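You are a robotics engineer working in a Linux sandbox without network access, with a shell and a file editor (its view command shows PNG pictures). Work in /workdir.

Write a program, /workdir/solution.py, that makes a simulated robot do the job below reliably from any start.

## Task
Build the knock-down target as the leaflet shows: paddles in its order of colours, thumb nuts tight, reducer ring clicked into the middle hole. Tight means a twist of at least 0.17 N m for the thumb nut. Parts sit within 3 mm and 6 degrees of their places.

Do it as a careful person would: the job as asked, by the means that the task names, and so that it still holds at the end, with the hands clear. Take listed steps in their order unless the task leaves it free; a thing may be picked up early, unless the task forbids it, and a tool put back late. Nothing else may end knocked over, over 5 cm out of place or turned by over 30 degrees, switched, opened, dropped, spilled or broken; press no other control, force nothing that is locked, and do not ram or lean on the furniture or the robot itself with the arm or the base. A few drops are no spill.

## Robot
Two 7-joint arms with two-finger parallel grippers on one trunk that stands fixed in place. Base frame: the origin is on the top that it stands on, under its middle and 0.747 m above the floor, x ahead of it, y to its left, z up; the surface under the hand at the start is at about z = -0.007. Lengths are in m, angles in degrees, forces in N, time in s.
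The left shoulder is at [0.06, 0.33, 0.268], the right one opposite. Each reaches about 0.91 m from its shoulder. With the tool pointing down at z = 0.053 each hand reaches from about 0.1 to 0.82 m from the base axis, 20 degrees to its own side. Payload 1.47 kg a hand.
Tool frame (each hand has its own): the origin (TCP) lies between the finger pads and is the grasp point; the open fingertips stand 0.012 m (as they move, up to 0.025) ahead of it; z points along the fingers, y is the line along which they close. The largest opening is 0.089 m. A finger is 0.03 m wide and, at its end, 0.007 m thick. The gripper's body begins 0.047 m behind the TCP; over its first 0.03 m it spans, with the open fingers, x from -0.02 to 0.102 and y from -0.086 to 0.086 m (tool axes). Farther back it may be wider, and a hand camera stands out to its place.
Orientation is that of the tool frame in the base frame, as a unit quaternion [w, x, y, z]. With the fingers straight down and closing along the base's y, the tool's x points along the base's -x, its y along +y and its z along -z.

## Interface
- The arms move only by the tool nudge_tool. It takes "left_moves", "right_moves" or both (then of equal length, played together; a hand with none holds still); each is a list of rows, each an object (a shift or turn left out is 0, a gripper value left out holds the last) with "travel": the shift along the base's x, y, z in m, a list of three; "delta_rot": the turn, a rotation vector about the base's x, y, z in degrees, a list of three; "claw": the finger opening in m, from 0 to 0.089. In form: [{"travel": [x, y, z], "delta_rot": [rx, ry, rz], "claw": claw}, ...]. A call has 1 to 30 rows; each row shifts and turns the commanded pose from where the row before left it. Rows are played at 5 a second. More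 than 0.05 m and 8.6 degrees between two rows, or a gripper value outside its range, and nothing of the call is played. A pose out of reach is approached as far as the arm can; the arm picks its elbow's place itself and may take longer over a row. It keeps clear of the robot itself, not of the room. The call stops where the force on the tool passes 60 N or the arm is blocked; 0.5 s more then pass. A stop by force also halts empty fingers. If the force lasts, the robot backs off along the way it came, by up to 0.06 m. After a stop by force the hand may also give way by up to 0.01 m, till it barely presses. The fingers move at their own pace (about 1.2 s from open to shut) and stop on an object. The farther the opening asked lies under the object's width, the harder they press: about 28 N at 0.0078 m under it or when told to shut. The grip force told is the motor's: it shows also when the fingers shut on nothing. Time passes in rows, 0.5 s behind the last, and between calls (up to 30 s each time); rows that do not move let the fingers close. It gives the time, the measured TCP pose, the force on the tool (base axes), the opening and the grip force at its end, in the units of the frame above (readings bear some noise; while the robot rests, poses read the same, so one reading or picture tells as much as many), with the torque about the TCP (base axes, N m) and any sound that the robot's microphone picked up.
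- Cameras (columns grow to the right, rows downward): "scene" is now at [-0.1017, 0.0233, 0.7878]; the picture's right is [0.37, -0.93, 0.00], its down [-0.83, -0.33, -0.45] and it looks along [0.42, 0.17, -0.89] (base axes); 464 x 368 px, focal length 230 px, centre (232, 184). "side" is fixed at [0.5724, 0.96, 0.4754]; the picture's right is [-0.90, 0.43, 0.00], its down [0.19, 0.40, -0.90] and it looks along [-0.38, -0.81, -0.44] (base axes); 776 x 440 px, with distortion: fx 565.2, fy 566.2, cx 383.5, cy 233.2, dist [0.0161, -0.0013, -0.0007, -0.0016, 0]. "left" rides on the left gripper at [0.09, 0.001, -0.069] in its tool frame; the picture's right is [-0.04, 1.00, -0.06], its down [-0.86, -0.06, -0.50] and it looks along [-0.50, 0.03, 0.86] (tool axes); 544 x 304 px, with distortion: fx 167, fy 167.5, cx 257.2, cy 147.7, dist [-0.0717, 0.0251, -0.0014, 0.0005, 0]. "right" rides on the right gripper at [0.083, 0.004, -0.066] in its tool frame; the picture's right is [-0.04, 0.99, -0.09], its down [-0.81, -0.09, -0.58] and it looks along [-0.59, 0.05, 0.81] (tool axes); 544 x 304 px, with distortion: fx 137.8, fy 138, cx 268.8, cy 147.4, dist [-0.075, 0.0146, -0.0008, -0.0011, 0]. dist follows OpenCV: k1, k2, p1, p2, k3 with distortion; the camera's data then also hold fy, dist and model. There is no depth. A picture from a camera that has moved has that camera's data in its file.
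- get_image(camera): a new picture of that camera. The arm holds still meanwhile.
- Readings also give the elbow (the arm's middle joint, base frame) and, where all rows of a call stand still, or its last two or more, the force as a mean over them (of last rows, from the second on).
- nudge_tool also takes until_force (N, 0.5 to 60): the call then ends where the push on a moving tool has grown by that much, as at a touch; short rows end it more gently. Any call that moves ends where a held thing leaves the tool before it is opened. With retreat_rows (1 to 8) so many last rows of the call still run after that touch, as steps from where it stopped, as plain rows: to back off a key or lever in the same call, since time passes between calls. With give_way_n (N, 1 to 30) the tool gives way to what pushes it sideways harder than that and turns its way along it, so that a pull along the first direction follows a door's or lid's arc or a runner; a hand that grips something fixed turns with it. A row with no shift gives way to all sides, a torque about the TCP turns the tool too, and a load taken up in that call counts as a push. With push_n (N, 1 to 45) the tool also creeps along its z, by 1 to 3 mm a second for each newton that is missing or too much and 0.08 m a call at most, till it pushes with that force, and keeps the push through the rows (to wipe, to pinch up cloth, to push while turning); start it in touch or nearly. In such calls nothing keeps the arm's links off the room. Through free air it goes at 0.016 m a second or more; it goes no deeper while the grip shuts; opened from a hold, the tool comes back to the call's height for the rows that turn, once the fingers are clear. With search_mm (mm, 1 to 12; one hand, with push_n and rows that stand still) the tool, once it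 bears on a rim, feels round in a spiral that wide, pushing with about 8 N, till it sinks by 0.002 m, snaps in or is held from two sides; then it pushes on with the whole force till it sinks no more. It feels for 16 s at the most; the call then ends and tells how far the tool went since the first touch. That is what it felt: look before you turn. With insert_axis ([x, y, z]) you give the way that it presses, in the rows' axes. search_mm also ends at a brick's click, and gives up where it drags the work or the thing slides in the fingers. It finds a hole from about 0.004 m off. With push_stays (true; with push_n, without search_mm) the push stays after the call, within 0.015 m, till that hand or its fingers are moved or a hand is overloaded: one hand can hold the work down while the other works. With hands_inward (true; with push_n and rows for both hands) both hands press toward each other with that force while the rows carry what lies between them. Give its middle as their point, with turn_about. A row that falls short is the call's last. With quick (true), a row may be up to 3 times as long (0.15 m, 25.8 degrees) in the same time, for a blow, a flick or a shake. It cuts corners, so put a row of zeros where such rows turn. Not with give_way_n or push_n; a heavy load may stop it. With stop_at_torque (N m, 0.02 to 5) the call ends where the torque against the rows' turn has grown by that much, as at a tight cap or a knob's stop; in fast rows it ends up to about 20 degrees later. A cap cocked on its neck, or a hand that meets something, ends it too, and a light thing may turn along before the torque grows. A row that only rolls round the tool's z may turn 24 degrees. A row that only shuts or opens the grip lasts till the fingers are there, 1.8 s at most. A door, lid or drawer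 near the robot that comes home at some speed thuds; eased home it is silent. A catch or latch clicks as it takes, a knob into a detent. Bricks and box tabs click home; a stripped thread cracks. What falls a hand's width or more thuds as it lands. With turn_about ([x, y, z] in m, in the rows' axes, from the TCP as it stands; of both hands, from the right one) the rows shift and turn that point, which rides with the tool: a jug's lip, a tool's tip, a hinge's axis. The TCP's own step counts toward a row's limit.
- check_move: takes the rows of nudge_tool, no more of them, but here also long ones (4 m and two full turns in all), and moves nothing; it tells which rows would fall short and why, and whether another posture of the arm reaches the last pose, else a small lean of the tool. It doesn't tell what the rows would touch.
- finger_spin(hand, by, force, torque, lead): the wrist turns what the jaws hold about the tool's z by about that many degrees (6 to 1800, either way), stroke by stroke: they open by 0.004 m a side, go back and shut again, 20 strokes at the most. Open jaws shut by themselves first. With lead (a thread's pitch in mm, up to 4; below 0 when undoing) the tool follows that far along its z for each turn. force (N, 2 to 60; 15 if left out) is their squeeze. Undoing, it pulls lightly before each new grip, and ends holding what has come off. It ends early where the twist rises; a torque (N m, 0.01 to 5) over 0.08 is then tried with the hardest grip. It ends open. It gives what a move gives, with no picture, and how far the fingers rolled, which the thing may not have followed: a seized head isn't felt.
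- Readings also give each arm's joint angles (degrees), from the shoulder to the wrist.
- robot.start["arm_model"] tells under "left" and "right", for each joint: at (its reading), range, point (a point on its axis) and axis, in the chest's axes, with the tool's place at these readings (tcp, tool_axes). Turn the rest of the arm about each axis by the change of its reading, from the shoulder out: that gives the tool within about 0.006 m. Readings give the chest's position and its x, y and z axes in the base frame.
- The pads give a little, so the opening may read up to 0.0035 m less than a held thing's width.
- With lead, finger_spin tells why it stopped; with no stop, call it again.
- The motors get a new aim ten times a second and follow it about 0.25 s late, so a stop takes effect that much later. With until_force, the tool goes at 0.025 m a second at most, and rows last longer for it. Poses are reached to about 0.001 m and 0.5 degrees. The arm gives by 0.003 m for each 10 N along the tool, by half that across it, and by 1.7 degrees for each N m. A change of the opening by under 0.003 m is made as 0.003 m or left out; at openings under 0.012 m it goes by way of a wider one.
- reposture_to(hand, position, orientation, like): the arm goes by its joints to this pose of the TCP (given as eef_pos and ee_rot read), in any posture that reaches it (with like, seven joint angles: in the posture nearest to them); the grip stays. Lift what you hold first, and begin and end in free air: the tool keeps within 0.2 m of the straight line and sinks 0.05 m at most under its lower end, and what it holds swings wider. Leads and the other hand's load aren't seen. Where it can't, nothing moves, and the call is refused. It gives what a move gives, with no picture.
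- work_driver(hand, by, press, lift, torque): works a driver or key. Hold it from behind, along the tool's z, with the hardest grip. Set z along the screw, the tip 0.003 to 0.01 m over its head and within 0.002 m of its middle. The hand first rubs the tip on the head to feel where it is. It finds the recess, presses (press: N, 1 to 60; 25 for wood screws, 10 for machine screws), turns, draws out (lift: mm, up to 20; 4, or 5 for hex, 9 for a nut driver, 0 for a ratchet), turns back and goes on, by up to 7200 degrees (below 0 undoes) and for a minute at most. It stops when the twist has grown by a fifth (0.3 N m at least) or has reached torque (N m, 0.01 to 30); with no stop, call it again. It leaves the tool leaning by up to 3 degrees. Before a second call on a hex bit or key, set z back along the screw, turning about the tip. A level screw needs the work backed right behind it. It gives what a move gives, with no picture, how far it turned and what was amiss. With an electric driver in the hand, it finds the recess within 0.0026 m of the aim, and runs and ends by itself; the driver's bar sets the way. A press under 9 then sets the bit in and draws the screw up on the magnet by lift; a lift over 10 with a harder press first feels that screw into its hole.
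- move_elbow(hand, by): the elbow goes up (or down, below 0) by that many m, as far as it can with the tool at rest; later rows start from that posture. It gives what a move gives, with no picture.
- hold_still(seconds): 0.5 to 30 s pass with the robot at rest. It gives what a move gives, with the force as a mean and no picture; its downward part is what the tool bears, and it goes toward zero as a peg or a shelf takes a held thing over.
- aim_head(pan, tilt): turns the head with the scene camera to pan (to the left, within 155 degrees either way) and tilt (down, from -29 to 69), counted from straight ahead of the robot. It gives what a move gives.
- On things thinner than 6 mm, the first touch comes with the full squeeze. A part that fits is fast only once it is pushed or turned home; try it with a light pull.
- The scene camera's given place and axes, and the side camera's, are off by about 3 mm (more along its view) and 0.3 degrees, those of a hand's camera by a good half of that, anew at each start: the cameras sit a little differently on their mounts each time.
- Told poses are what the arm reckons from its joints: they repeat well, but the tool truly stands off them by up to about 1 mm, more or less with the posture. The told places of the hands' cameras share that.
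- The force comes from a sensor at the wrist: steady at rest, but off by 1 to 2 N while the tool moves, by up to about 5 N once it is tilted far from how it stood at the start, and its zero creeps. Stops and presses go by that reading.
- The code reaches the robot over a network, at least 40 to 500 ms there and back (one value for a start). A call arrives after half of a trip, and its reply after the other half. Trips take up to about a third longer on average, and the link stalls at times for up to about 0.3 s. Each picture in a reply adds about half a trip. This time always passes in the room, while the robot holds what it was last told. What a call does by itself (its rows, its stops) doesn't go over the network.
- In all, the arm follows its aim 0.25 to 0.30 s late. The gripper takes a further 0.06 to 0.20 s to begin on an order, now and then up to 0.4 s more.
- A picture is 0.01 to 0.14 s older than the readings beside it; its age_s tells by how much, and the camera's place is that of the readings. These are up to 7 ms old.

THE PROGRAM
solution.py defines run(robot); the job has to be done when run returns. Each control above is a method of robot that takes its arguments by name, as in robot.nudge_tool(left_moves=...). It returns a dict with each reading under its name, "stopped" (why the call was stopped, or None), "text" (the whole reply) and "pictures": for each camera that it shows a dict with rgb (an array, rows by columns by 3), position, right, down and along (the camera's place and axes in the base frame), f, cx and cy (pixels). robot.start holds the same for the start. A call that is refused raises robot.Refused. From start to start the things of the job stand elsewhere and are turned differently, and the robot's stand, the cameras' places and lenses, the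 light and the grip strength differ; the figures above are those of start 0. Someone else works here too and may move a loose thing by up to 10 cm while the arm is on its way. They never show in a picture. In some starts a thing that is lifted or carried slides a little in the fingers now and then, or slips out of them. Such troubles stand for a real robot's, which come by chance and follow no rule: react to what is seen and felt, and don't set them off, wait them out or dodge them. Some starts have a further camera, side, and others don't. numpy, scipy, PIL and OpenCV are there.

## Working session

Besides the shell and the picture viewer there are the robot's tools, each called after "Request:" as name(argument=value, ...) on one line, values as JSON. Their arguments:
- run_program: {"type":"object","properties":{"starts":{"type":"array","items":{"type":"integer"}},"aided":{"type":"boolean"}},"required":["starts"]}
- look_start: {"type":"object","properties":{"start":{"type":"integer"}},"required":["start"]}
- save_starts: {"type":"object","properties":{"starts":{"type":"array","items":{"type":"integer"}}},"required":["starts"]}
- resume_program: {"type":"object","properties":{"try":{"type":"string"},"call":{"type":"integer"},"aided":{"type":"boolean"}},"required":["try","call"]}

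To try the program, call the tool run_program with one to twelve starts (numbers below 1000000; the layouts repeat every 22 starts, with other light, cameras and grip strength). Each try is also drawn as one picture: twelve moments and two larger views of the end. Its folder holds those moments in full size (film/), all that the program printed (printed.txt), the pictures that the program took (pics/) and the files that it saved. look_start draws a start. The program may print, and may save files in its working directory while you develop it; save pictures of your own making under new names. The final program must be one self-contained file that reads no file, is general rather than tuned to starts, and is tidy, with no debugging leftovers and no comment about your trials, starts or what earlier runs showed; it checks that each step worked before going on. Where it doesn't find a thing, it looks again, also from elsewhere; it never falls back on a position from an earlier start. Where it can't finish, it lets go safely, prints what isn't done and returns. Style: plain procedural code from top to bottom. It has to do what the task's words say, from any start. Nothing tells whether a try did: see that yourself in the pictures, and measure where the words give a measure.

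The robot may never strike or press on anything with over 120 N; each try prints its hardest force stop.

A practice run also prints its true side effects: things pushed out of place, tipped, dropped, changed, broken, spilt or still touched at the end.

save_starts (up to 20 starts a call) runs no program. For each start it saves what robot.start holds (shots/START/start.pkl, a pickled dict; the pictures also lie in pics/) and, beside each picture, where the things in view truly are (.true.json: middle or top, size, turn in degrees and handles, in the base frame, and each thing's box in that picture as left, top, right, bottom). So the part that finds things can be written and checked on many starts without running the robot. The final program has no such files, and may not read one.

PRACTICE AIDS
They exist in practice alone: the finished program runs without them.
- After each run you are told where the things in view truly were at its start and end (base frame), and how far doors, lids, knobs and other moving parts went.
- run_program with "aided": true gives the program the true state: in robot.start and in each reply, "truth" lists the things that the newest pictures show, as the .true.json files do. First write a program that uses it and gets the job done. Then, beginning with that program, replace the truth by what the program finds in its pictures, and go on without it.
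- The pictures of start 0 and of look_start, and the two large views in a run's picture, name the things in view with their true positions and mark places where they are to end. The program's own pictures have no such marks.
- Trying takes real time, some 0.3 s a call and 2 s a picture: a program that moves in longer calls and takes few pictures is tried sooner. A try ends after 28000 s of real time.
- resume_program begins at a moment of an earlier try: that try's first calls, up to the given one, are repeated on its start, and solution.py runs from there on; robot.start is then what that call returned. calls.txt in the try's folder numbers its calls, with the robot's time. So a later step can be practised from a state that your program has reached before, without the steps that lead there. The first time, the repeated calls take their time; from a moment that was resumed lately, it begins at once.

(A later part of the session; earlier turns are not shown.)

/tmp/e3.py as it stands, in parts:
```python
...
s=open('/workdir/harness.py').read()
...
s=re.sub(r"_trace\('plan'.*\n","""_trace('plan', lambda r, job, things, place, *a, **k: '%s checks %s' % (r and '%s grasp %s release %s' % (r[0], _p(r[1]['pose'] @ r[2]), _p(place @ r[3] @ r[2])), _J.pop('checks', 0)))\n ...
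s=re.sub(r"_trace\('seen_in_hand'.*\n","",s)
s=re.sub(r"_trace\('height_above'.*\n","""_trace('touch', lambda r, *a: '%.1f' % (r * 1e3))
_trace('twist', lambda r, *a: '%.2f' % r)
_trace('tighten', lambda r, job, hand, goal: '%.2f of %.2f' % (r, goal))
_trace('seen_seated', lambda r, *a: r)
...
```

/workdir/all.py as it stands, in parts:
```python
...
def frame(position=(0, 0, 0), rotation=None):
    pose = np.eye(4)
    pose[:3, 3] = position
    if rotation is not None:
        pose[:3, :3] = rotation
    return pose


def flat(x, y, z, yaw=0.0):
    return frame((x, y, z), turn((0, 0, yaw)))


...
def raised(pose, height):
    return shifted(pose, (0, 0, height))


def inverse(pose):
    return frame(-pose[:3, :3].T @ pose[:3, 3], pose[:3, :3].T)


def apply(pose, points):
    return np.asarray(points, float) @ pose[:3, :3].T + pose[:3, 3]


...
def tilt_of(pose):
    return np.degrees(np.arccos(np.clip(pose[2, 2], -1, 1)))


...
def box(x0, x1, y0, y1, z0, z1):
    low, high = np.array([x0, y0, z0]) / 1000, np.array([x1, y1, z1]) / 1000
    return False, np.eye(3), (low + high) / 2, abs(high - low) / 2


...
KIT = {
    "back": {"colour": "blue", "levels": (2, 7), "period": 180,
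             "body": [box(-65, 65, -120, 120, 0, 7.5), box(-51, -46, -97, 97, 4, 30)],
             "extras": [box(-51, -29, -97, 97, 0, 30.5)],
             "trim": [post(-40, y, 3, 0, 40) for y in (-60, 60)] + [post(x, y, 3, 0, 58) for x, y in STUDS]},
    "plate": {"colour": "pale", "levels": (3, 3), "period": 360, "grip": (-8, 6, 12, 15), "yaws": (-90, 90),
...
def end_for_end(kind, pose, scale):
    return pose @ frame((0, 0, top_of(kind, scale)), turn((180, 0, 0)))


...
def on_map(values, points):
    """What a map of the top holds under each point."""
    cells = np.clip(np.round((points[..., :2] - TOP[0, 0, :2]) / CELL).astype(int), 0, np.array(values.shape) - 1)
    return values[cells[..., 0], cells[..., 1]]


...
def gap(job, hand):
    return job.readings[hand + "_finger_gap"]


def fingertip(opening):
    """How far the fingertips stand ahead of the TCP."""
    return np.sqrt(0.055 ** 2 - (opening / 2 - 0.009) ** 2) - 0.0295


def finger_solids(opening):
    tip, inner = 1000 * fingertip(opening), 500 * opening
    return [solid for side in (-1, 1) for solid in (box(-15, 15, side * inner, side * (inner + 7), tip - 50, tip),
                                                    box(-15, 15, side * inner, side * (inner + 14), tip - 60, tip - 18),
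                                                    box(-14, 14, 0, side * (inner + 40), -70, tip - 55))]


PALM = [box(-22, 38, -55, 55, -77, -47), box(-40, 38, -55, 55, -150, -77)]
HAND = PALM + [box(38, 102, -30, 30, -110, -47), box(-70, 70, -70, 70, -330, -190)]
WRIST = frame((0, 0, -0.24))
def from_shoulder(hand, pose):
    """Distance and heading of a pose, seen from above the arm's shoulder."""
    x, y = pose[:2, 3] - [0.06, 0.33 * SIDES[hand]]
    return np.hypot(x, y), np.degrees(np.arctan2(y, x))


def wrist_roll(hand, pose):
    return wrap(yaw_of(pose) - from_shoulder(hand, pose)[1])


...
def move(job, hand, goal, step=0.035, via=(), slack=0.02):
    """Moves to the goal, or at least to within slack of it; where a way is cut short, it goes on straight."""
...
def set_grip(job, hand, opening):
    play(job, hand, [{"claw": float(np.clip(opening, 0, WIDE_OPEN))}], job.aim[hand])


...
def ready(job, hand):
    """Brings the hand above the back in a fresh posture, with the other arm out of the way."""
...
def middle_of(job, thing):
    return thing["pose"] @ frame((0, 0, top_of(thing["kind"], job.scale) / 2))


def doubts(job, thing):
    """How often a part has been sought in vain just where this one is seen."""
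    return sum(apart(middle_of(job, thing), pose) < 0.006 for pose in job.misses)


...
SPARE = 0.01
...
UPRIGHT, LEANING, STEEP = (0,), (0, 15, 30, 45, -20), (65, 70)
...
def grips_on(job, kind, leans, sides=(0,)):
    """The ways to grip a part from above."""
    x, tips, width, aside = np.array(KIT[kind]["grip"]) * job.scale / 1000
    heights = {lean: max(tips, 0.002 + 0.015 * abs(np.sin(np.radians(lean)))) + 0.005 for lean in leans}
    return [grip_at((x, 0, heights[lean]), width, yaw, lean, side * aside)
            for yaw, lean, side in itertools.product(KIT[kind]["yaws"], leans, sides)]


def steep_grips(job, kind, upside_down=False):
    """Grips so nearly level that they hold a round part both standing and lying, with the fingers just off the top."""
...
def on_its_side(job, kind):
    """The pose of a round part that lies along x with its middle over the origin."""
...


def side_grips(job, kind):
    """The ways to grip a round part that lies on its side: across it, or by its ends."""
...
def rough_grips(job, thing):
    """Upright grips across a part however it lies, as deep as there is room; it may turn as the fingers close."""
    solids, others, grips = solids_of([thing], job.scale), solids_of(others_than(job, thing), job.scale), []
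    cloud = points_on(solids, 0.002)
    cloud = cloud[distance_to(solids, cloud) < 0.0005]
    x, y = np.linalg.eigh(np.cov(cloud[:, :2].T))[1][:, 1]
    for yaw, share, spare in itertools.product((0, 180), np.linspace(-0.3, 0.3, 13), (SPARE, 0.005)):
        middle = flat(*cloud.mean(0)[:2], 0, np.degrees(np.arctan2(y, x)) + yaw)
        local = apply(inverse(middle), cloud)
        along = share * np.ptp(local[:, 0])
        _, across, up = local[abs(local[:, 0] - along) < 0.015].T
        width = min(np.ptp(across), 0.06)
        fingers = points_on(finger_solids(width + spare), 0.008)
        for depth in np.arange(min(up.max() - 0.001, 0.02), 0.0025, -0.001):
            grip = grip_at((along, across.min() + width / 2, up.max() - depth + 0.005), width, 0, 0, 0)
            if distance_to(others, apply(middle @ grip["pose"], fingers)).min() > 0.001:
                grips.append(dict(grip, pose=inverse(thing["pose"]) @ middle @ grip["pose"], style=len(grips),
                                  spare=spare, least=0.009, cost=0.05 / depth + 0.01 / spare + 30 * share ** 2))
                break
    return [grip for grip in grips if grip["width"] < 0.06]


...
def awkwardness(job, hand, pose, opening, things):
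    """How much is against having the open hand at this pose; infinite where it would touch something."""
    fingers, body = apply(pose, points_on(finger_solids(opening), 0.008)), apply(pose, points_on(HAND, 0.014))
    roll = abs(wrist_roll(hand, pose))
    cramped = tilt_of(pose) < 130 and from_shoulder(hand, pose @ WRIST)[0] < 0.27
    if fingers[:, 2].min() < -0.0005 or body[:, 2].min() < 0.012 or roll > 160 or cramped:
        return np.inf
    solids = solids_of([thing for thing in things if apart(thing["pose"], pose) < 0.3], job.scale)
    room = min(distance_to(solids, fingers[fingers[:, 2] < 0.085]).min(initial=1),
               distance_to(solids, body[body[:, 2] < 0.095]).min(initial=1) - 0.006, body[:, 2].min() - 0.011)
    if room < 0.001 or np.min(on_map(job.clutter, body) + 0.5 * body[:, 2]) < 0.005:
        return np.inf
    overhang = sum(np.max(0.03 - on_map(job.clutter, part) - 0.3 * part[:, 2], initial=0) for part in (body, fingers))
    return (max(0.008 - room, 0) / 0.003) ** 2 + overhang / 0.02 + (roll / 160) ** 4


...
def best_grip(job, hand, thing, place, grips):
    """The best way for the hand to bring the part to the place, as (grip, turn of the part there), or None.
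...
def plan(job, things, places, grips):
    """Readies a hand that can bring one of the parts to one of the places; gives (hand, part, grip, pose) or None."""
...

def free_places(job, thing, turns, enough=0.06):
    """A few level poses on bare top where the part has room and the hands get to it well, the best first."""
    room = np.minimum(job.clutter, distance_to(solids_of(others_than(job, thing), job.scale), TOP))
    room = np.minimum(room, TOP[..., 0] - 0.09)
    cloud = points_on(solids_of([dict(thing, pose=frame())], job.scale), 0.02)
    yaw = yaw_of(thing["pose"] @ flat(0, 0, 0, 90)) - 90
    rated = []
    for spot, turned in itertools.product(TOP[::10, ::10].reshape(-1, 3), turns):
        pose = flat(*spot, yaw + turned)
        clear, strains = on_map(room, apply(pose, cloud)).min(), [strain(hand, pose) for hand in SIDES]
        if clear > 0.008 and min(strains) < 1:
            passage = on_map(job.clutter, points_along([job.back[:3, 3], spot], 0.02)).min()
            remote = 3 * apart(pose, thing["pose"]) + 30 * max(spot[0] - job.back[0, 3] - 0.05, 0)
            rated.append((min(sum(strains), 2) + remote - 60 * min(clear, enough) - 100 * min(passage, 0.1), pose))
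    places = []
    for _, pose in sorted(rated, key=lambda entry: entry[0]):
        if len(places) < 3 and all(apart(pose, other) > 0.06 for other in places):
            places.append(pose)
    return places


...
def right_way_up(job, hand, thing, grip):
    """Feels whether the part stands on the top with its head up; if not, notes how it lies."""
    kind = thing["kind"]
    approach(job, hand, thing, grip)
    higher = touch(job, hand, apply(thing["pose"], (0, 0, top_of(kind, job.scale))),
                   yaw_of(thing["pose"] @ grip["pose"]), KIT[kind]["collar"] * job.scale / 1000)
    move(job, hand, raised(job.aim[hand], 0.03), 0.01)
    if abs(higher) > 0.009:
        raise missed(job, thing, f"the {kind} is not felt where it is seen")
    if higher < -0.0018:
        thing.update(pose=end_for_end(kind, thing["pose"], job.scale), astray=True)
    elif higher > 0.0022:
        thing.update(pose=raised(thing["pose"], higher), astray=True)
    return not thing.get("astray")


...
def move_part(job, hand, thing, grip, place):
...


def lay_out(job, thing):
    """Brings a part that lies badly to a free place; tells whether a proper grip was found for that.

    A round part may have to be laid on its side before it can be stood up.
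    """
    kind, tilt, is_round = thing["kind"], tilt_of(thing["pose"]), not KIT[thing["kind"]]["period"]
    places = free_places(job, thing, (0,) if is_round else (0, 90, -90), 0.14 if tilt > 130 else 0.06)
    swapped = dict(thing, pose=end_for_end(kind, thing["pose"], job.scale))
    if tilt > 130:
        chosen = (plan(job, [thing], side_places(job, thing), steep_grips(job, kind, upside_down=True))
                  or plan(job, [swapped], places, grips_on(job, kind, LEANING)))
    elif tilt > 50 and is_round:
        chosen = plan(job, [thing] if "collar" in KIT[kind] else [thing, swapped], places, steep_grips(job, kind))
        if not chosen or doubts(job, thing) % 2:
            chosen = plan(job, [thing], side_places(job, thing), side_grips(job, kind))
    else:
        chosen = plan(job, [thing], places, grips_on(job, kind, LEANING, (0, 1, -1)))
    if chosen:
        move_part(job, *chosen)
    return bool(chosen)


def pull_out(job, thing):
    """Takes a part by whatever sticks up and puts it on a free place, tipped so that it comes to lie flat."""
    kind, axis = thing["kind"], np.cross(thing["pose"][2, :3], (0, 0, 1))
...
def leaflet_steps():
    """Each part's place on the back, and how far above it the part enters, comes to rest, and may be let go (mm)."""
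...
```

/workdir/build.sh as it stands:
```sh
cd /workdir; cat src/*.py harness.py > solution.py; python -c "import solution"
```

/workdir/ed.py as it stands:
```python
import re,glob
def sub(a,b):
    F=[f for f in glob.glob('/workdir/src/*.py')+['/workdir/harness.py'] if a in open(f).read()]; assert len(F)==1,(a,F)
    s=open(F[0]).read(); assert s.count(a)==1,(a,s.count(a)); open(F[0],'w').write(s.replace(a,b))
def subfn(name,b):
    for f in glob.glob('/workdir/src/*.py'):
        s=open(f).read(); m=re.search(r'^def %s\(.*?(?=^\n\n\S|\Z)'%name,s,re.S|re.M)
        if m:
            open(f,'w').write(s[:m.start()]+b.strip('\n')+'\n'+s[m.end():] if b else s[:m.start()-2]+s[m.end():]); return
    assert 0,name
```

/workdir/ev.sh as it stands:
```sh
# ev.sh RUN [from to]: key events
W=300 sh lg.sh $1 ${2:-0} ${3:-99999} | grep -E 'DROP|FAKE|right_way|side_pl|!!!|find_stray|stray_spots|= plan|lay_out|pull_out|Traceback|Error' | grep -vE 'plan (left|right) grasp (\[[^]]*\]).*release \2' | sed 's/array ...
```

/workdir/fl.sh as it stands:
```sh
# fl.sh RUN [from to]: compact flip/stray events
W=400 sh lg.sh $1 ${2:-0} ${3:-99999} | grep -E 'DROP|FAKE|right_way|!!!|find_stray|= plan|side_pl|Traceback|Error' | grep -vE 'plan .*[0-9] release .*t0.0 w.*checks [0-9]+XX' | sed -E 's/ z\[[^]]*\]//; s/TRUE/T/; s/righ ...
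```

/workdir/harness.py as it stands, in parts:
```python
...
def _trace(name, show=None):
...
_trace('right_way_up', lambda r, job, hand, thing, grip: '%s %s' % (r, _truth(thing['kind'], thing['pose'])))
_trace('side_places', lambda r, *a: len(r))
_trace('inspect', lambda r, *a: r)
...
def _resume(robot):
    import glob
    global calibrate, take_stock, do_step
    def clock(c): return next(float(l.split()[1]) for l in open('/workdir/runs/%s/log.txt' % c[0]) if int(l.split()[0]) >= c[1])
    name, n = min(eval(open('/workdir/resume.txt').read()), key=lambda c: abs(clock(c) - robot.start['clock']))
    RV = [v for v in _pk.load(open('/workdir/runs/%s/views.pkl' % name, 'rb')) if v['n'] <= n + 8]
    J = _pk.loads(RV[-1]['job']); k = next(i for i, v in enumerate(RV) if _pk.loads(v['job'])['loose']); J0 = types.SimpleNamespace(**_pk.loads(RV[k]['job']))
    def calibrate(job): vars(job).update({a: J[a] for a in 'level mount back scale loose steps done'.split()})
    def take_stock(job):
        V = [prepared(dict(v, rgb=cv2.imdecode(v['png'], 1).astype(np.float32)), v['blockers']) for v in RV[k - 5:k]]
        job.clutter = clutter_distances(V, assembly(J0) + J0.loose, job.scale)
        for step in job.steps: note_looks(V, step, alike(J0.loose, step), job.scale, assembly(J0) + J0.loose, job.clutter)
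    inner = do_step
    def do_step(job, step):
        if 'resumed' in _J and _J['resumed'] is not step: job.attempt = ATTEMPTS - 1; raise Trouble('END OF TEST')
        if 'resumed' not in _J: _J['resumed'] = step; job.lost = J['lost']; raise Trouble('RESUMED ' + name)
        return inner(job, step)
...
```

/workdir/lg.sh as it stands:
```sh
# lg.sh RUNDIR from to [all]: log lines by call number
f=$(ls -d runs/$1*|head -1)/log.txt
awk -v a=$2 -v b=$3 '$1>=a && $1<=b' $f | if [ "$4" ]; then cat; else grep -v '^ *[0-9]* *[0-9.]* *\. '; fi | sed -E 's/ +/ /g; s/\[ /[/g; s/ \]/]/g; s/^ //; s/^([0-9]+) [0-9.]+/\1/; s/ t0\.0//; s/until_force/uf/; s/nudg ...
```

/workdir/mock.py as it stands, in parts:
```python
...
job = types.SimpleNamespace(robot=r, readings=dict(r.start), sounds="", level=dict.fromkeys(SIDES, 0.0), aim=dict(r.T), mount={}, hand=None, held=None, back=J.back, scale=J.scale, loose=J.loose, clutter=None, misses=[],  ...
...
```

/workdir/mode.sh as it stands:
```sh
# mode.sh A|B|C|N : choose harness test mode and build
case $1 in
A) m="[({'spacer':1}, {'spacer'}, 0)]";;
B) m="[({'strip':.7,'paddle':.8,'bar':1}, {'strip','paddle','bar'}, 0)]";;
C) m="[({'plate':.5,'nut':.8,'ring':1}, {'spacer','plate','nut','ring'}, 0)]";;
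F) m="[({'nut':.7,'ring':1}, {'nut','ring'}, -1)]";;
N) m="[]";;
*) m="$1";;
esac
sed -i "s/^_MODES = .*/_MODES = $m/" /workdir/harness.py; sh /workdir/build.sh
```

View /workdir/v/a.png

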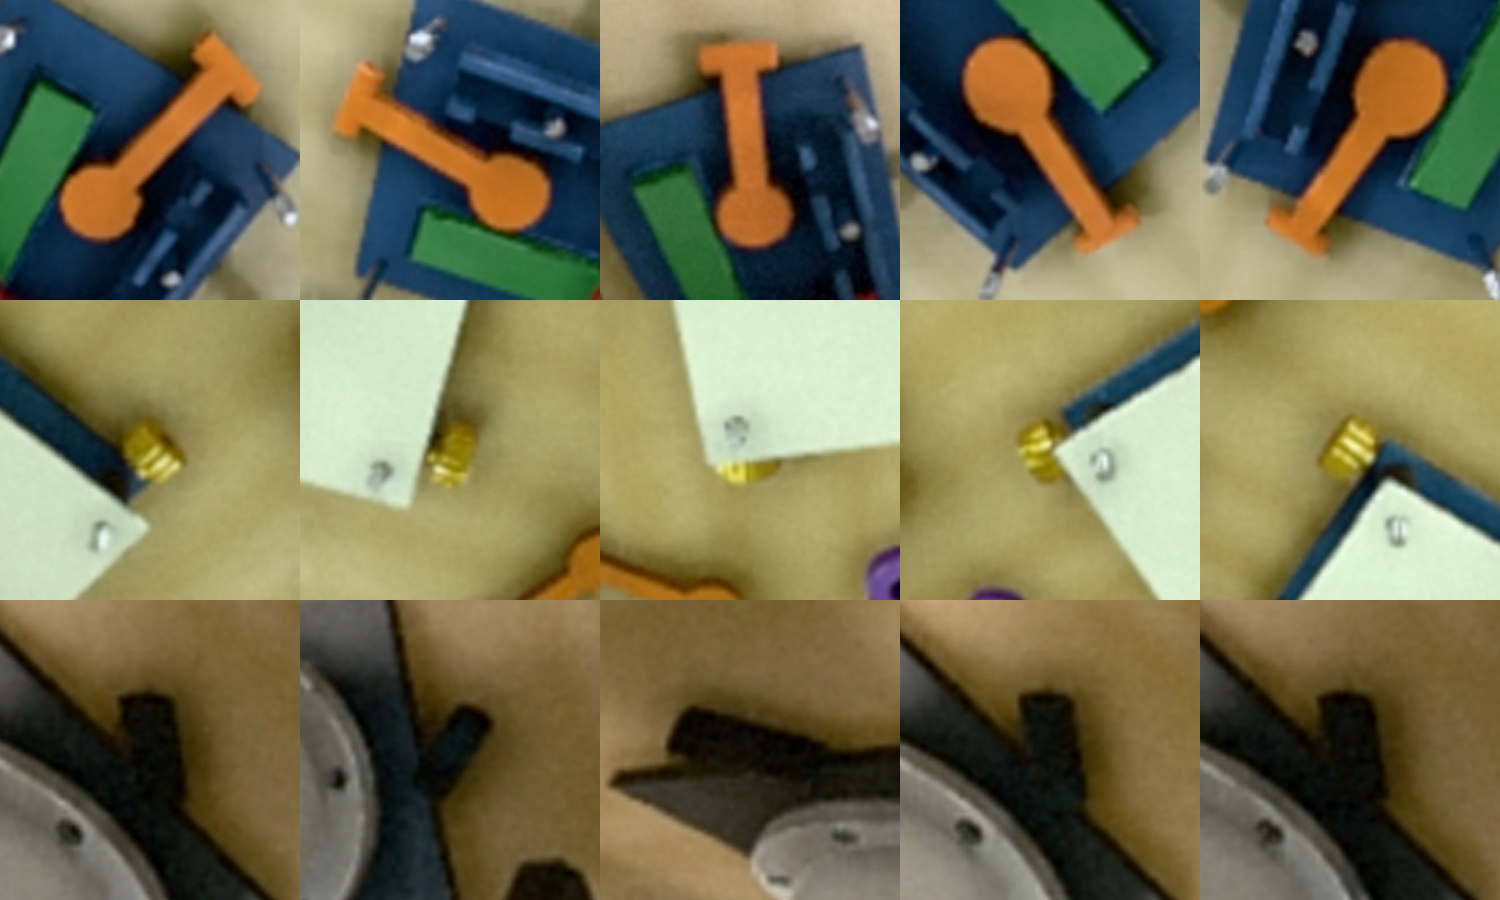

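```bash
cd /workdir && W=200 sh lg.sh 031_start17 1053 1057 all; W=200 sh lg.sh 031_start17 1269 1272 all; last(){ grep DROP runs/$1/log.txt | tail -1 | awk '{print $1}'; }; for s in 7 11; do echo == $s; W=125 sh ev.sh 031_start$s $(last 031_start$s) | grep -v "stray_spots" | head -36; done
```

```text
1053 = look #170
1053 = fit paddle sup 0.97 d [0.1 0.4 0.] r[-0. -0. -0.] at [318.9 93.8 7.8] y81.4 TRUE [319. 94.] y-8.0 t0 z[0.005, 0.015]
1054 . l 1 [318.1 91.3 123.4] y-98.6 t0.3 F [-0.1, 0.4, -0.3] M [-0.08, -0.06, 0.01] g 0.0213 0.0 E-6/56 
1055 . l 14 uf: 6 [318. 91. 58.5] y-98.6 t0.3 F [-0.3, 0.3, -0.3] M [-0.08, -0.11, 0.0] g 0.0213 0.0 E-1/56 
1056 . l 7 uf: 6 [319.3 91.4 47.3] y-98.6 t0.3 F [-0.2, 1.2, 0.7] M [-0.1, -0.02, -0.02] g 0.0216 0.8 E-0/56 @6 TOUCH
1056 !!! pick the fingers did not get hold of the paddle
1056 > back_off
1057 . l 1 [318.9 91.2 47.4] y-98.6 t0.3 F [1.8, 0.7, -1.2] M [-0.09, -0.16, 0.0] g 0.0273 0.0 E-0/56 
1269 = look #204
1269 = fit paddle sup 0.92 d [0.1 0. 0.] r[0. -0. -0.2] at [318.6 93.6 8.] y81.1 TRUE [319. 94.] y-8.0 t0 z[0.005, 0.015]
1270 . r 1 [317.4 91.2 123.7] y81.0 t0.2 F [-0.6, -0.2, 1.2] M [0.03, -0.07, 0.0] g 0.0216 0.1 E-0/54 
1271 . r 14 uf: 6 [318.4 91.3 58.2] y81.0 t0.2 F [-0.7, -0.1, 1.4] M [0.02, -0.08, 0.0] g 0.0216 0.1 E-1/53 
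1272 . r 7 uf: 6 [319.3 91.3 47.5] y81.0 t0.3 F [-1.0, -1.0, 2.2] M [0.04, -0.18, 0.01] g 0.0216 0.1 E-1/52 @6 TOUCH
1272 !!! pick the fingers did not get hold of the paddle
1272 > back_off
== 7
2241 DROP spacer 0.33524980879193045
2242 !!! carry the spacer slipped out of the fingers
2295 = find_strays [[207.9 107.7 6.9] y-178.4 t90.0 merit 0.84 True TRUE [207. 108.] y-88.0 t90 z[-0.008, 0.011]]
2295 > lay_out spacer 
2304 = plan right grasp [223.8 108.1 30.] y1.6 t20.0 release [177.5 105.4 32.3] y-13.4 t70.0 w15 checks 10
2330 = plan right grasp [200. 100. 44.] y76.6 release [278.6 123.2 51.5] y68.0 t0.0 w15 checks 4
2353 !!! do_step no loose spacer is to be seen
2407 = find_strays [[156.4 333.7 8.3] y-132.4 t90.0 merit 0.77 True TRUE [155. 334.] y-43.0 t90 z[-0.008, 0.011]]
2437 = find_strays [[48.7 15.9 10.1] y104.6 t90.0 merit 0.08 True TRUE [278. 124.] y169.0 t180 z[0.002, 0.035]]
2468 = find_strays [[327.3 -295.1 10.3] y157.0 t90.0 merit 0.50 True TRUE [278. 124.] y169.0 t180 z[0.002, 0.035]]
2499 = find_strays [[283.1 -265.3 9.2] y97.7 t90.0 merit 0.00 True TRUE [278. 124.] y169.0 t180 z[0.002, 0.035]]
2529 = find_strays [[325.8 -289.6 16.6] y112.1 t44.5 merit 0.37 True TRUE [278. 124.] y169.0 t180 z[0.002, 0.035]]
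2529 > lay_out spacer 
(1 x plan None) 2576 = side_places 5
(1 x plan None) 2744 > pull_out spacer 
(1 x plan None) 2758 !!! pull_out no hand can take the spacer as it lies
2815 = find_strays [[155.9 333.7 6.9] y-132.3 t90.0 merit 0.77 True TRUE [155. 334.] y-43.0 t90 z[-0.008, 0.011]]
2845 = find_strays [[50.5 18.2 12.4] y83.1 t52.4 merit 0.13 True TRUE [278. 124.] y169.0 t180 z[0.002, 0.035]]
2876 = find_strays [[332.2 -291.7 15.5] y115.6 t44.2 merit 0.46 True TRUE [278. 124.] y169.0 t180 z[0.002, 0.035]]
2897 = find_strays [[79.2 542.8 9.9] y3.6 t90.0 merit 0.44 True TRUE [155. 334.] y-43.0 t90 z[-0.008, 0.011]]
2897 > lay_out spacer 
(1 x plan None) 2940 = side_places 5
(1 x plan None) 3022 > pull_out spacer 
(1 x plan None) 3300 !!! pull_out no hand can take the spacer as it lies
3358 = find_strays [[155.8 333.5 7.] y-132.0 t90.0 merit 0.72 True TRUE [155. 334.] y-43.0 t90 z[-0.008, 0.011]]
3387 = find_strays [[48.8 23. 11.6] y97.6 t65.2 merit 0.10 True TRUE [278. 124.] y169.0 t180 z[0.002, 0.035]]
3419 = find_strays [[103.6 -265.7 10.4] y157.5 t90.0 merit 0.14 True TRUE [278. 124.] y169.0 t180 z[0.002, 0.035]]
3445 = find_strays [[83.7 537.7 10.7] y8.2 t81.5 merit 0.30 True TRUE [155. 334.] y-43.0 t90 z[-0.008, 0.011]]
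3445 > pull_out spacer 
(1 x plan None) 3455 !!! pull_out no hand can take the spacer as it lies
3512 = find_strays [[158.9 334.3 13.3] y-118.6 t46.5 merit 0.42 True TRUE [155. 334.] y-43.0 t90 z[-0.008, 0.011]]
3542 = find_strays [[49.1 14.6 10.3] y102.7 t90.0 merit 0.14 True TRUE [278. 124.] y169.0 t180 z[0.002, 0.035]]
3573 = find_strays [[333. -293.3 16.6] y111.9 t34.3 merit 0.43 True TRUE [278. 124.] y169.0 t180 z[0.002, 0.035]]
3604 = find_strays [[280.6 -262.4 8.] y108.1 t90.0 merit 0.00 True TRUE [278. 124.] y169.0 t180 z[0.002, 0.035]]
3634 = find_strays [[332.9 -292.9 16.4] y117.6 t37.5 merit 0.48 True TRUE [278. 124.] y169.0 t180 z[0.002, 0.035]]
3634 > lay_out spacer 
== 11
1934 DROP ring 0.3319708292101755
1935 !!! carry the ring slipped out of the fingers
1968 = plan right grasp [412.6 36.6 33.9] y90.0 release [350.2 183.7 77.5] y165.3 t0.0 w36 checks 4
1979 = right_way_up False 
1979 > lay_out ring 
2030 = side_places 2
(1 x plan None) 2044 = plan left grasp [412.2 36.6 33.9] y-90.0 release [300. 440. 33.9] y-60.0 t0.0 w36 checks 3
2070 = plan left grasp [300. 440. 33.9] y60.0 release [350.5 183.8 77.5] y0.3 t0.0 w36 checks 4
2082 = right_way_up False 
2082 > lay_out ring 
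2132 = side_places 2
(1 x plan None) 2156 = plan left grasp [302.5 442.2 33.9] y-75.0 release [300. 440. 33.9] y-60.0 t0.0 w36 checks 3
2177 = plan left grasp [300. 440. 33.9] y75.0 release [350.9 183.3 77.5] y0.3 t0.0 w36 checks 4
2189 = right_way_up False 
2189 > lay_out ring 
2241 = side_places 2
(1 x plan None) 2265 = plan left grasp [299.3 445. 33.9] y-60.0 release [300. 440. 33.9] y-60.0 t0.0 w36 checks 3
2286 = plan left grasp [300. 440. 33.9] y75.0 release [350.9 183. 77.5] y0.3 t0.0 w36 checks 4
2298 = right_way_up False 
2298 > lay_out ring 
2350 = side_places 2
(1 x plan None) 2374 = plan left grasp [300. 445.3 33.9] y-60.0 release [300. 440. 33.9] y-60.0 t0.0 w36 checks 3
2395 = plan left grasp [300. 440. 33.9] y75.0 release [350.9 183. 77.5] y0.3 t0.0 w36 checks 4
2407 = right_way_up False 
2407 > lay_out ring 
2459 = side_places 2
(1 x plan None) 2483 = plan left grasp [299. 443.5 33.9] y-60.0 release [300. 440. 33.9] y-60.0 t0.0 w36 checks 3
2498 !!! do_step no hand can bring the ring to its place
2538 = plan left grasp [298.5 442.6 33.9] y45.0 release [350.4 184. 77.5] y0.3 t0.0 w36 checks 4
2550 = right_way_up False 
2550 > lay_out ring 
2602 = side_places 2
(1 x plan None) 2626 = plan left grasp [299.2 443.7 33.9] y-30.0 release [300. 440. 33.9] y-90.0 t0.0 w36 checks 3
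2647 = plan left grasp [300. 440. 33.9] y45.0 release [350.8 183.2 77.5] y0.3 t0.0 w36 checks 4
2659 = right_way_up False 
2659 > lay_out ring 
```

```bash
cd /workdir && grep -n "did not get hold" runs/031_start7/log.txt | cut -c1-80; for n in $(grep "did not get hold" runs/031_start7/log.txt | awk '{print $1}'); do W=190 sh lg.sh 031_start7 $((n-12)) $n all | grep -v "look\|> "| tail -9; done; n=$(grep "did not get hold of the ring" runs/031_start11/log.txt | awk '{print $1}');  W=190 sh lg.sh 031_start11 $((n-12)) $((n+2)) all | grep -v "look\|> "| tail -12; grep -h "reaches no farther" runs/031_start11/log.txt
```

```text
2535:1192 1409.2       !!! pick the fingers did not get hold of the spacer
7981:3662 3846.7       !!! pick the fingers did not get hold of the spacer
1184 = plan right grasp [172. 340.6 43.9] y27.1 t22.9 release [166.6 97.5 42.8] y-20.6 t20.0 w15 checks 59
1185 . r 1 [313.3 229. 189.8] y65.6 t0.2 F [-0.6, -0.2, -0.1] M [0.05, -0.07, -0.02] g 0.0699 0.1 E0/49 
1186 . r 8 [172. 340.3 128.3] y27.4 t23.0 F [-0.5, 0.0, -0.3] M [0.0, -0.05, -0.02] g 0.0699 0.2 E-4/35 
1188 = fit spacer sup 0.43 d [0.5 -0.1 0.] r[-0. 0. -0.1] at [162.7 341.8 1.7] y-50.8 t7.3 TRUE [155. 334.] y-43.0 t90 z[-0.008, 0.011]
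1189 . r 1 [172.3 340.2 128.6] y27.2 t22.8 F [-0.3, 0.1, -0.2] M [0.01, -0.02, -0.01] g 0.0447 0.0 E-4/35 
1190 . r 13 uf: 6 [172.2 341. 63.6] y27.2 t23.0 F [-0.5, 0.2, -0.3] M [-0.01, -0.04, -0.01] g 0.0447 0.0 E-4/34 
1191 . r 7 uf: 6 [172.3 341. 43.8] y27.2 t22.8 F [-0.2, 0.3, -0.3] M [-0.02, -0.01, 0.0] g 0.0447 0.0 E-4/33 
1192 . r 1 [172. 341. 44.1] y27.0 t22.8 F [-0.3, 0.2, 0.0] M [0.0, -0.04, 0.0] g 0.0061 0.0 E-4/33 
1192 !!! pick the fingers did not get hold of the spacer
3654 . r 1 [313.5 229.4 190.3] y65.5 t0.2 F [0.0, -0.1, 0.2] M [0.02, 0.03, -0.02] g 0.0695 0.2 E0/49 
3655 . r 8 [207.4 298.1 144.8] y25.8 t21.2 F [0.1, 0.2, 0.6] M [-0.04, 0.02, -0.01] g 0.0695 0.0 E-2/49 
3656 . r 3 [166.6 323.9 127.9] y11.7 t29.5 F [0.1, 0.1, 0.3] M [-0.01, 0.03, -0.01] g 0.0695 0.0 E-3/49 
3658 = fit spacer sup 0.37 d [-0.6 -0.4 0.] r[-0. -0. 0.2] at [163.1 342.9 3.7] y-100.5 t27.8 TRUE [155. 334.] y-43.0 t90 z[-0.008, 0.011]
3659 . r 1 [166.7 323.6 126.6] y11.7 t29.5 F [0.0, 0.4, 0.7] M [-0.08, -0.01, -0.01] g 0.0443 0.0 E-3/49 
3660 . r 13 uf: 6 [167.1 324. 62.] y11.9 t29.4 F [0.1, 0.2, 0.2] M [-0.03, 0.02, -0.01] g 0.0443 0.0 E-3/46 
3661 . r 7 uf: 6 [167. 323.6 42.2] y11.9 t29.4 F [0.0, 0.3, 0.1] M [-0.01, 0.03, -0.01] g 0.0443 0.0 E-4/45 
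3662 . r 1 [167. 323.6 42.2] y11.9 t29.4 F [0.2, 0.4, 0.4] M [-0.04, 0.04, 0.0] g 0.0053 0.1 E-4/45 
3662 !!! pick the fingers did not get hold of the spacer
3991 . repos l 0 [321.6 183.2 190.] y-29.4 t0.2 F [0.8, -0.5, -0.3] M [0.12, 0.11, 0.01] g 0.0324 0.0 E-13/52 hardest press of base, trunk or arm so far: 34 N
3994 = plan left grasp [297.5 442.1 33.9] y-60.0 release [300. 440. 33.9] y-75.0 t0.0 w36 checks 3
3995 . l 1 [321.6 183.3 190.1] y-29.4 t0.2 F [0.8, -0.6, -0.4] M [0.14, 0.11, 0.01] g 0.07 0.1 E-13/52 hardest press of base, trunk or arm so far: 34 N
3996 . l 8 [296.8 441.3 119.2] y-59.7 t0.4 F [0.6, -0.9, -0.4] M [0.16, 0.08, 0.0] g 0.0704 0.0 E-1/54 hardest press of base, trunk or arm so far: 34 N
3998 = fit ring sup 0.00 d [1.3 -2.5 0.] r[0. 0. -0.] at [298.8 439.6 0.] y30.0 
3999 . l 1 [296.9 441.4 119.2] y-59.7 t0.4 F [0.7, -0.8, -0.5] M [0.16, 0.09, 0.0] g 0.0664 0.0 E-1/54 hardest press of base, trunk or arm so far: 34 N
4000 . l 14 uf: 6 [297.7 441.6 53.7] y-60.3 t0.4 F [0.7, -0.8, -0.6] M [0.15, 0.09, 0.01] g 0.0664 0.1 E-0/56 hardest press of base, trunk or arm so far: 34 N
4001 . l 7 uf: 6 [297.3 441.9 33.6] y-60.3 t0.3 F [0.7, -1.0, -0.4] M [0.18, 0.09, 0.01] g 0.0664 0.1 E-0/57 hardest press of base, trunk or arm so far: 34 N
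4002 . l 1 [297.2 441.8 33.6] y-60.3 t0.3 F [0.7, -0.7, -0.4] M [0.14, 0.09, 0.01] g 0.0272 0.0 E-0/57 hardest press of base, trunk or arm so far: 34 N
4002 !!! pick the fingers did not get hold of the ring
4003 . l 1 [297.2 441.8 33.6] y-60.3 t0.3 F [0.6, -0.7, -0.4] M [0.15, 0.08, 0.01] g 0.0332 0.1 E-0/57 hardest press of base, trunk or arm so far: 34 N
4004 . l 4 [296.9 441.8 170.3] y-60.3 t0.3 F [0.7, -0.3, -0.6] M [0.09, 0.09, 0.0] g 0.0332 0.1 E-1/53 hardest press of base, trunk or arm so far: 34 N
1746 2410.3       !!! pick the left arm reaches no farther
```

```bash
cd /workdir && sed -i 's/s\/ ?stops so far.\*\/\/;/s\/ ?(stops so far|hardest press).*\/\/;/' lg.sh; grep -m1 -n "hardest press" runs/031_*/log.txt | cut -c1-330; W=260 sh lg.sh 031_start11 1741 1747 all | grep -v "look\|> "; W=190 sh lg.sh 031_start11 3915 3942 all | grep -v "look\|> \|fit\|repos"| tail -14
```

```text
runs/031_start11/log.txt:1191: 821 1174.5       . nudge l 7 {'until_force': 6} [ 426.4 -155.9   39.7] y-152.3 t64.8 F [0.4, 0.0, -0.1] M [0.01, 0.09, -0.06] g 0.0564 0.0 E14/32  the left forearm leant on something, up to 37 N hardest press of base, trunk or arm so far: 34 N stops so far: 1 stopped in row 7 (left hand): the arm w
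1741 . l 1 [180. 95.6 116.] y90.1 t20.0 F [0.7, 0.3, -0.4] M [-0.03, 0.12, -0.05] g 0.056 0.1 E8/48
1742 . l 14 uf: 6 [179.9 96. 50.4] y90.6 t20.0 F [0.6, 0.2, -0.3] M [0.0, 0.09, -0.04] g 0.056 0.1 E7/55
1743 . l 7 uf: 6 [179.8 95.9 30.4] y90.6 t20.1 F [0.7, 0.3, -0.3] M [-0.03, 0.12, -0.05] g 0.056 0.0 E6/56
1744 . l 1 [179.6 95.9 30.3] y90.6 t20.0 F [0.6, 0.4, 0.3] M [-0.02, 0.14, -0.05] g 0.0248 27.0 E5/56
1745 . l 5 [179.4 96.6 68.] y90.6 t20.0 F [0.6, 0.2, -0.9] M [-0.02, 0.09, -0.05] g 0.0248 27.5 E9/53 TRUE [265. 67.] y-153.0 t0 z[0.046, 0.063] left hand out of reach, approached as far as the arm can: row 3 (row 3: the arm would meet the robots body; short b
1746 . l 3 [179.4 96.4 68.] y90.6 t20.0 F [0.5, 0.2, -1.0] M [-0.01, 0.09, -0.04] g 0.0248 27.0 E9/53 TRUE [265. 67.] y-153.0 t0 z[0.046, 0.063] left hand out of reach, approached as far as the arm can: row 1 (row 1: the arm would meet the robots body; short b
1746 !!! pick the left arm reaches no farther
1747 . l 2 [179.4 96.4 68.] y90.6 t20.0 F [0.6, 0.3, -1.0] M [-0.02, 0.1, -0.05] g 0.0248 27.1 E9/53 TRUE [265. 67.] y-153.0 t0 z[0.046, 0.063] left hand out of reach, approached as far as the arm can: row 1 (row 1: the arm would meet the robots body; short by
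3915 = find_parts ring [0.88 ]
3916 . l 1 [297.6 442. 104.] y74.9 t0.3 F [0.8, -0.6, -0.4] M [0.13, 0.1, 0.01] g 0.0704 0.1 E-10/53
3917 . l 1 [297.4 441.9 103.9] y74.9 t0.3 F [0.8, -0.7, -0.6] M [0.14, 0.1, 0.01] g 0.0324 0.0 E-10/53
3918 . l 10 uf: 6 [297.6 441.8 56.] y74.9 t0.2 F [0.9, -0.6, -0.3] M [0.14, 0.12, 0.0] g 0.032 0.1 E-7/55
3919 . l 21 uf: 5 [298. 441.8 37.8] y74.9 t0.2 F [0.4, -0.6, 0.3] M [0.12, 0.06, 0.0] g 0.0324 0.3 E-6/56
3919 = touch -6.2
3920 . l 4 [297.6 442. 67.5] y74.9 t0.2 F [0.8, -0.5, -0.8] M [0.12, 0.1, 0.0] g 0.0324 0.3 E-8/55
3920 = right_way_up False 
3921 . l 7 [296.6 441.6 300.4] y74.9 t0.2 F [0.8, -0.6, -0.9] M [0.13, 0.11, 0.01] g 0.0324 0.6 E-12/50
3926 . r 4 [319.3 184.4 189.6] y63.3 t0.3 F [-0.5, 0.5, -2.8] M [-0.1, -0.08, 0.01] g 0.0888 0.2 E-0/52
```

```bash
cd /workdir && cat > e5.py <<'E'
from ed import *
subfn('finger_solids','''
def finger_solids(opening):
    """The tapering fingers and their links, in the tool's frame."""
    tip, pad = 1000 * fingertip(opening), 500 * opening
    pieces = (pad, pad + 7, 0), (pad, pad + 10, 6), (pad, pad + 14, 18), (0, pad + 40, 55)
    ends = [tip - behind_tip for _, _, behind_tip in pieces] + [-70]
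    return [box(-15, 15, side * inner, side * outer, ends[k + 1], ends[k])
            for side in (-1, 1) for k, (inner, outer, _) in enumerate(pieces)]
''')
sub('''    for yaw, share, spare in itertools.product((0, 180), np.linspace(-0.3, 0.3, 13), (SPARE, 0.005)):
        middle = flat(*cloud.mean(0)[:2], 0, np.degrees(np.arctan2(y, x)) + yaw)
        local = apply(inverse(middle), cloud)
        along = share * np.ptp(local[:, 0])
''','''    for yaw, share, spare in itertools.product((0, 180), np.linspace(-1, 1, 13), (SPARE, 0.005)):
        middle = flat(*middle_of(job, thing)[:2, 3], 0, np.degrees(np.arctan2(y, x)) + yaw)
        local = apply(inverse(middle), cloud)
        along = share * min(np.ptp(local[:, 0]) / 2, 0.06)
''')
sub("0.01 / spare + 30 * share ** 2","0.01 / spare + 3 * share ** 2")
sub('''    move(job, hand, raised(job.aim[hand], 0.03), 0.01)
''','''    set_grip(job, hand, gap(job, hand) + 0.005)
    move(job, hand, raised(job.aim[hand], 0.03), 0.01)
''')
sub('''    roll = abs(wrist_roll(hand, pose))
    cramped = tilt_of(pose) < 130 and from_shoulder(hand, pose @ WRIST)[0] < 0.27
''','''    roll, wrist = abs(wrist_roll(hand, pose)), pose @ WRIST
    cramped = tilt_of(pose) < 130 and (from_shoulder(hand, wrist)[0] < 0.27 or on_map(job.clutter, wrist[:3, 3]) < 0.03)
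''')
sub('''def free_places(job, thing, turns, enough=0.06):''','''def free_places(job, thing, turns, enough=0.06, count=3):''')
sub("if len(places) < 3 and all","if len(places) < count and all")
subfn('side_places','''
def turning_places(job, thing):
    """A few free poses for a round part on its side, from which the right hand can stand it up."""
    ready(job, "right")
    grips, places = steep_grips(job, thing["kind"]), []
    for spot in free_places(job, thing, (0,), 0.14, 15):
        if len(places) < 4 and best_grip(job, "right", dict(thing, pose=spot), spot, grips):
            poses = [flat(*spot[:3, 3], yaw) @ on_its_side(job, thing["kind"]) for yaw in range(0, 360, 45)]
            places += [pose for pose in poses if best_grip(job, "right", dict(thing, pose=pose), spot, grips)]
    return places
''')
subfn('lay_out','''
def lay_out(job, thing):
    """Brings a part that lies badly to a free place; tells whether a proper grip was found for that.

    A round part may have to be brought to where there is room, and laid on its side, before it can be stood up.
    """
    kind, tilt, is_round = thing["kind"], tilt_of(thing["pose"]), not KIT[thing["kind"]]["period"]
    places = free_places(job, thing, (0,) if is_round else (0, 90, -90))
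    swapped = dict(thing, pose=end_for_end(kind, thing["pose"], job.scale))
    if tilt > 130:
        lying = turning_places(job, thing)
        standing = [pose @ inverse(on_its_side(job, kind)) for pose in lying]
        chosen = (plan(job, [thing], lying, steep_grips(job, kind, upside_down=True))
                  or plan(job, [swapped], standing, grips_on(job, kind, LEANING)))
    elif tilt > 50 and is_round:
        chosen = plan(job, [thing] if "collar" in KIT[kind] else [thing, swapped], places, steep_grips(job, kind))
        if not chosen or doubts(job, thing) % 2:
            chosen = plan(job, [thing], turning_places(job, thing), side_grips(job, kind)) or chosen
    else:
        chosen = plan(job, [thing], places, grips_on(job, kind, LEANING, (0, 1, -1)))
    if chosen:
        move_part(job, *chosen)
    return bool(chosen)
''')
sub("_trace('side_places'","_trace('turning_places'")
E
python3 e5.py; sed -i 's/side_pl/turning_pl/g' ev.sh fl.sh; python3 t31.py | grep -v "^  t"
```

```text
028_start1 16 20 20
   right [385.62 192.    34.31] tips 8.999999999999988 90.0 w 0.02718126996936554 0.01 -> [ 153.14 -120.     43.66] 90.0 164.0 0.0
028_start1 -16 20 20
   right [385.38 192.    34.31] tips 9.000000000000014 90.0 w 0.02718126996936554 0.01 -> [ 166.86 -120.     43.66] 90.0 164.0 0.0
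028_start13 90 52 52
   right [379.01 184.64  34.51] tips 9.118361865220804 95.50000000000001 w 0.011100012128647696 0.01 -> [130.45 -20.92  44.09] 95.50000000000001 139.99999994999996 49.999999949999996
028_start20 54 52 52
   right [390.74 182.99  34.61] tips 9.190484294624165 -92.50000000000001 w 0.023897934963884038 0.01 -> [219.48  28.18  38.54] -2.5000000000000067 139.99999998269502 13.999999982695089
028_start20 -54 52 52
   right [390.06 183.01  34.61] tips 9.190484294624158 87.5 w 0.023897934963883982 0.01 -> [220.52  51.82  38.54] 177.5 139.99999998269502 13.999999982695089
028_start9 90 52 39
   right [472.8  175.24  36.67] tips 11.325133971205158 -165.02009922232003 w 0.009850395453950979 0.01 -> [350.73 -26.56  45.51] 149.98460310218107 139.99999994999993 49.999999949999996
```

```bash
cd /workdir && python3 - <<'E'
from ed import *
sub('''    inner = do_step
''','''    inner = do_step
    _J['skipped'] = [s for s in leaflet_steps() if s['kind'] not in [t['kind'] for t in J['steps'] + J['done']]]
''')
E
echo "[('031_start17',978),('031_start3',1170),('031_start11',1935)]" > resume.txt; sh mode.sh "[({}, set(KIT), 0)]"; python3 mock.py | tail -3; for c in "17 978" "3 1170" "11 1935"; do set -- $c; grep -E "^ *$2[ :.]" runs/031_start$1/calls.txt | cut -c1-150; done
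```

```text
  way right [278. -60.] [] [249. -49.] 0.0
  way right [260. -60.] [array([427.,  97.]), array([407., 243.])] [338. 233.] 0.0
ring 9.1
978 1595.2 s nudge_tool
1170 1513.1 s nudge_tool
1935 2694.2 s nudge_tool
```

Request:
resume_program(try="031_start17", call=978, aided=true)

```text
start 17: the program ran to its end; ended at 1864 s after 157 calls; force stops 0; side effects: none; picture: runs/032_start17/film.png
truly, at the start (base frame, m): target back middle [0.322, 0.185, 0.026], turned -86.0 degrees; buffer strip middle [0.473, 0.174, 0.003], turned -89.0 degrees; yellow paddle middle [0.19, -0.117, 0.002], turned 68.0 degrees; orange paddle middle [0.372, -0.041, 0.002], turned 83.0 degrees; red paddle middle [0.365, 0.032, 0.002], turned 99.0 degrees; orange paddle middle [0.24, 0.025, 0.002], turned -76.0 degrees; yellow paddle middle [0.218, -0.065, 0.002], turned 87.0 degrees; keeper bar middle [0.449, -0.08, 0.003], turned -102.0 degrees; spacer middle [0.192, 0.326, 0.015], turned -171.0 degrees; spacer middle [0.171, 0.12, 0.015], turned -169.0 degrees; spacer middle [0.225, 0.134, 0.015], turned -174.0 degrees; spacer middle [0.158, 0.182, 0.015], turned 164.0 degrees; face plate middle [0.232, 0.456, 0.008], turned 1.0 degrees; thumb nut middle [0.43, 0.299, 0.005], turned -174.0 degrees; thumb nut middle [0.42, 0.227, 0.005], turned 169.0 degrees; thumb nut middle [0.433, 0.141, 0.005], turned -177.0 degrees
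truly, at the end (base frame, m): target back middle [0.322, 0.185, 0.026], turned -86.0 degrees; buffer strip middle [0.349, 0.187, 0.011], turned -86.0 degrees; yellow paddle middle [0.19, -0.117, 0.002], turned 68.0 degrees; orange paddle middle [0.324, 0.146, 0.022], turned -86.0 degrees; red paddle middle [0.321, 0.185, 0.022], turned -86.0 degrees; orange paddle middle [0.319, 0.224, 0.022], turned -86.0 degrees; yellow paddle middle [0.315, 0.263, 0.022], turned -86.0 degrees; keeper bar middle [0.449, -0.08, 0.003], turned -102.0 degrees; spacer middle [0.192, 0.326, 0.015], turned -171.0 degrees; spacer middle [0.171, 0.12, 0.015], turned -169.0 degrees; spacer middle [0.225, 0.134, 0.015], turned -174.0 degrees; spacer middle [-0.007, 0.209, 0.004], turned 131.0 degrees; face plate middle [0.232, 0.456, 0.008], turned 1.0 degrees; thumb nut middle [0.43, 0.299, 0.005], turned -174.0 degrees; thumb nut middle [0.419, 0.226, 0.005], turned 172.0 degrees; thumb nut middle [0.431, 0.141, 0.005], turned -178.0 degrees
Trying again: RESUMED 031_start17.
Giving up: END OF TEST. Not done: paddle, bar, spacer, spacer, spacer, spacer, plate, nut, nut, nut, nut, ring.
/workdir/runs/032_start17 {} calls 157 clock 1863.7 real 191 cpu 37
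```

Request:
resume_program(try="031_start3", call=1170, aided=true)

```text
start 3: the program ran to its end; ended at 1834 s after 236 calls; force stops 0; side effects: none; picture: runs/033_start3/film.png
truly, at the start (base frame, m): target back middle [0.257, 0.123, 0.02], turned -98.0 degrees; buffer strip middle [0.421, 0.077, -0.003], turned -97.0 degrees; yellow paddle middle [0.121, -0.142, -0.004], turned -83.0 degrees; orange paddle middle [0.317, -0.085, -0.004], turned -102.0 degrees; red paddle middle [0.246, -0.134, -0.004], turned -89.0 degrees; orange paddle middle [0.121, -0.054, -0.004], turned -130.0 degrees; yellow paddle middle [0.186, -0.199, -0.004], turned -108.0 degrees; keeper bar middle [0.385, -0.207, -0.003], turned -89.0 degrees; spacer middle [0.109, 0.201, 0.009], turned 159.0 degrees; spacer middle [0.089, 0.09, 0.009], turned -171.0 degrees; spacer middle [0.196, -0.021, 0.009], turned 176.0 degrees; spacer middle [0.062, 0.128, 0.009], turned 167.0 degrees; face plate middle [0.314, 0.338, 0.002], turned -4.0 degrees; thumb nut middle [0.358, 0.154, -0.001], turned -166.0 degrees; thumb nut middle [0.376, 0.114, -0.001], turned 155.0 degrees; thumb nut middle [0.342, 0.027, -0.001], turned 162.0 degrees
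truly, at the end (base frame, m): target back middle [0.257, 0.123, 0.02], turned -98.0 degrees; buffer strip middle [0.423, 0.077, -0.003], turned -100.0 degrees; yellow paddle middle [0.121, -0.142, -0.004], turned -83.0 degrees; orange paddle middle [0.317, -0.085, -0.004], turned -102.0 degrees; red paddle middle [0.246, -0.134, -0.004], turned -89.0 degrees; orange paddle middle [0.121, -0.054, -0.004], turned -130.0 degrees; yellow paddle middle [0.186, -0.199, -0.004], turned -108.0 degrees; keeper bar middle [0.385, -0.207, -0.003], turned -89.0 degrees; spacer middle [0.324, 0.22, 0.017], turned 139.0 degrees; spacer middle [0.294, 0.01, 0.017], turned 167.0 degrees; spacer middle [0.19, 0.026, 0.017], turned -174.0 degrees; spacer middle [0.22, 0.236, 0.017], turned 101.0 degrees; face plate middle [0.257, 0.123, 0.045], turned -98.0 degrees; thumb nut middle [0.324, 0.221, 0.05], turned -145.0 degrees; thumb nut middle [0.32, 0.3, -0.001], turned 39.0 degrees; thumb nut middle [0.221, 0.236, 0.05], turned 151.0 degrees
Trying again: RESUMED 031_start3.
Giving up: END OF TEST. Not done: nut, ring.
/workdir/runs/033_start3 {} calls 236 clock 1834.0 real 225 cpu 27
```

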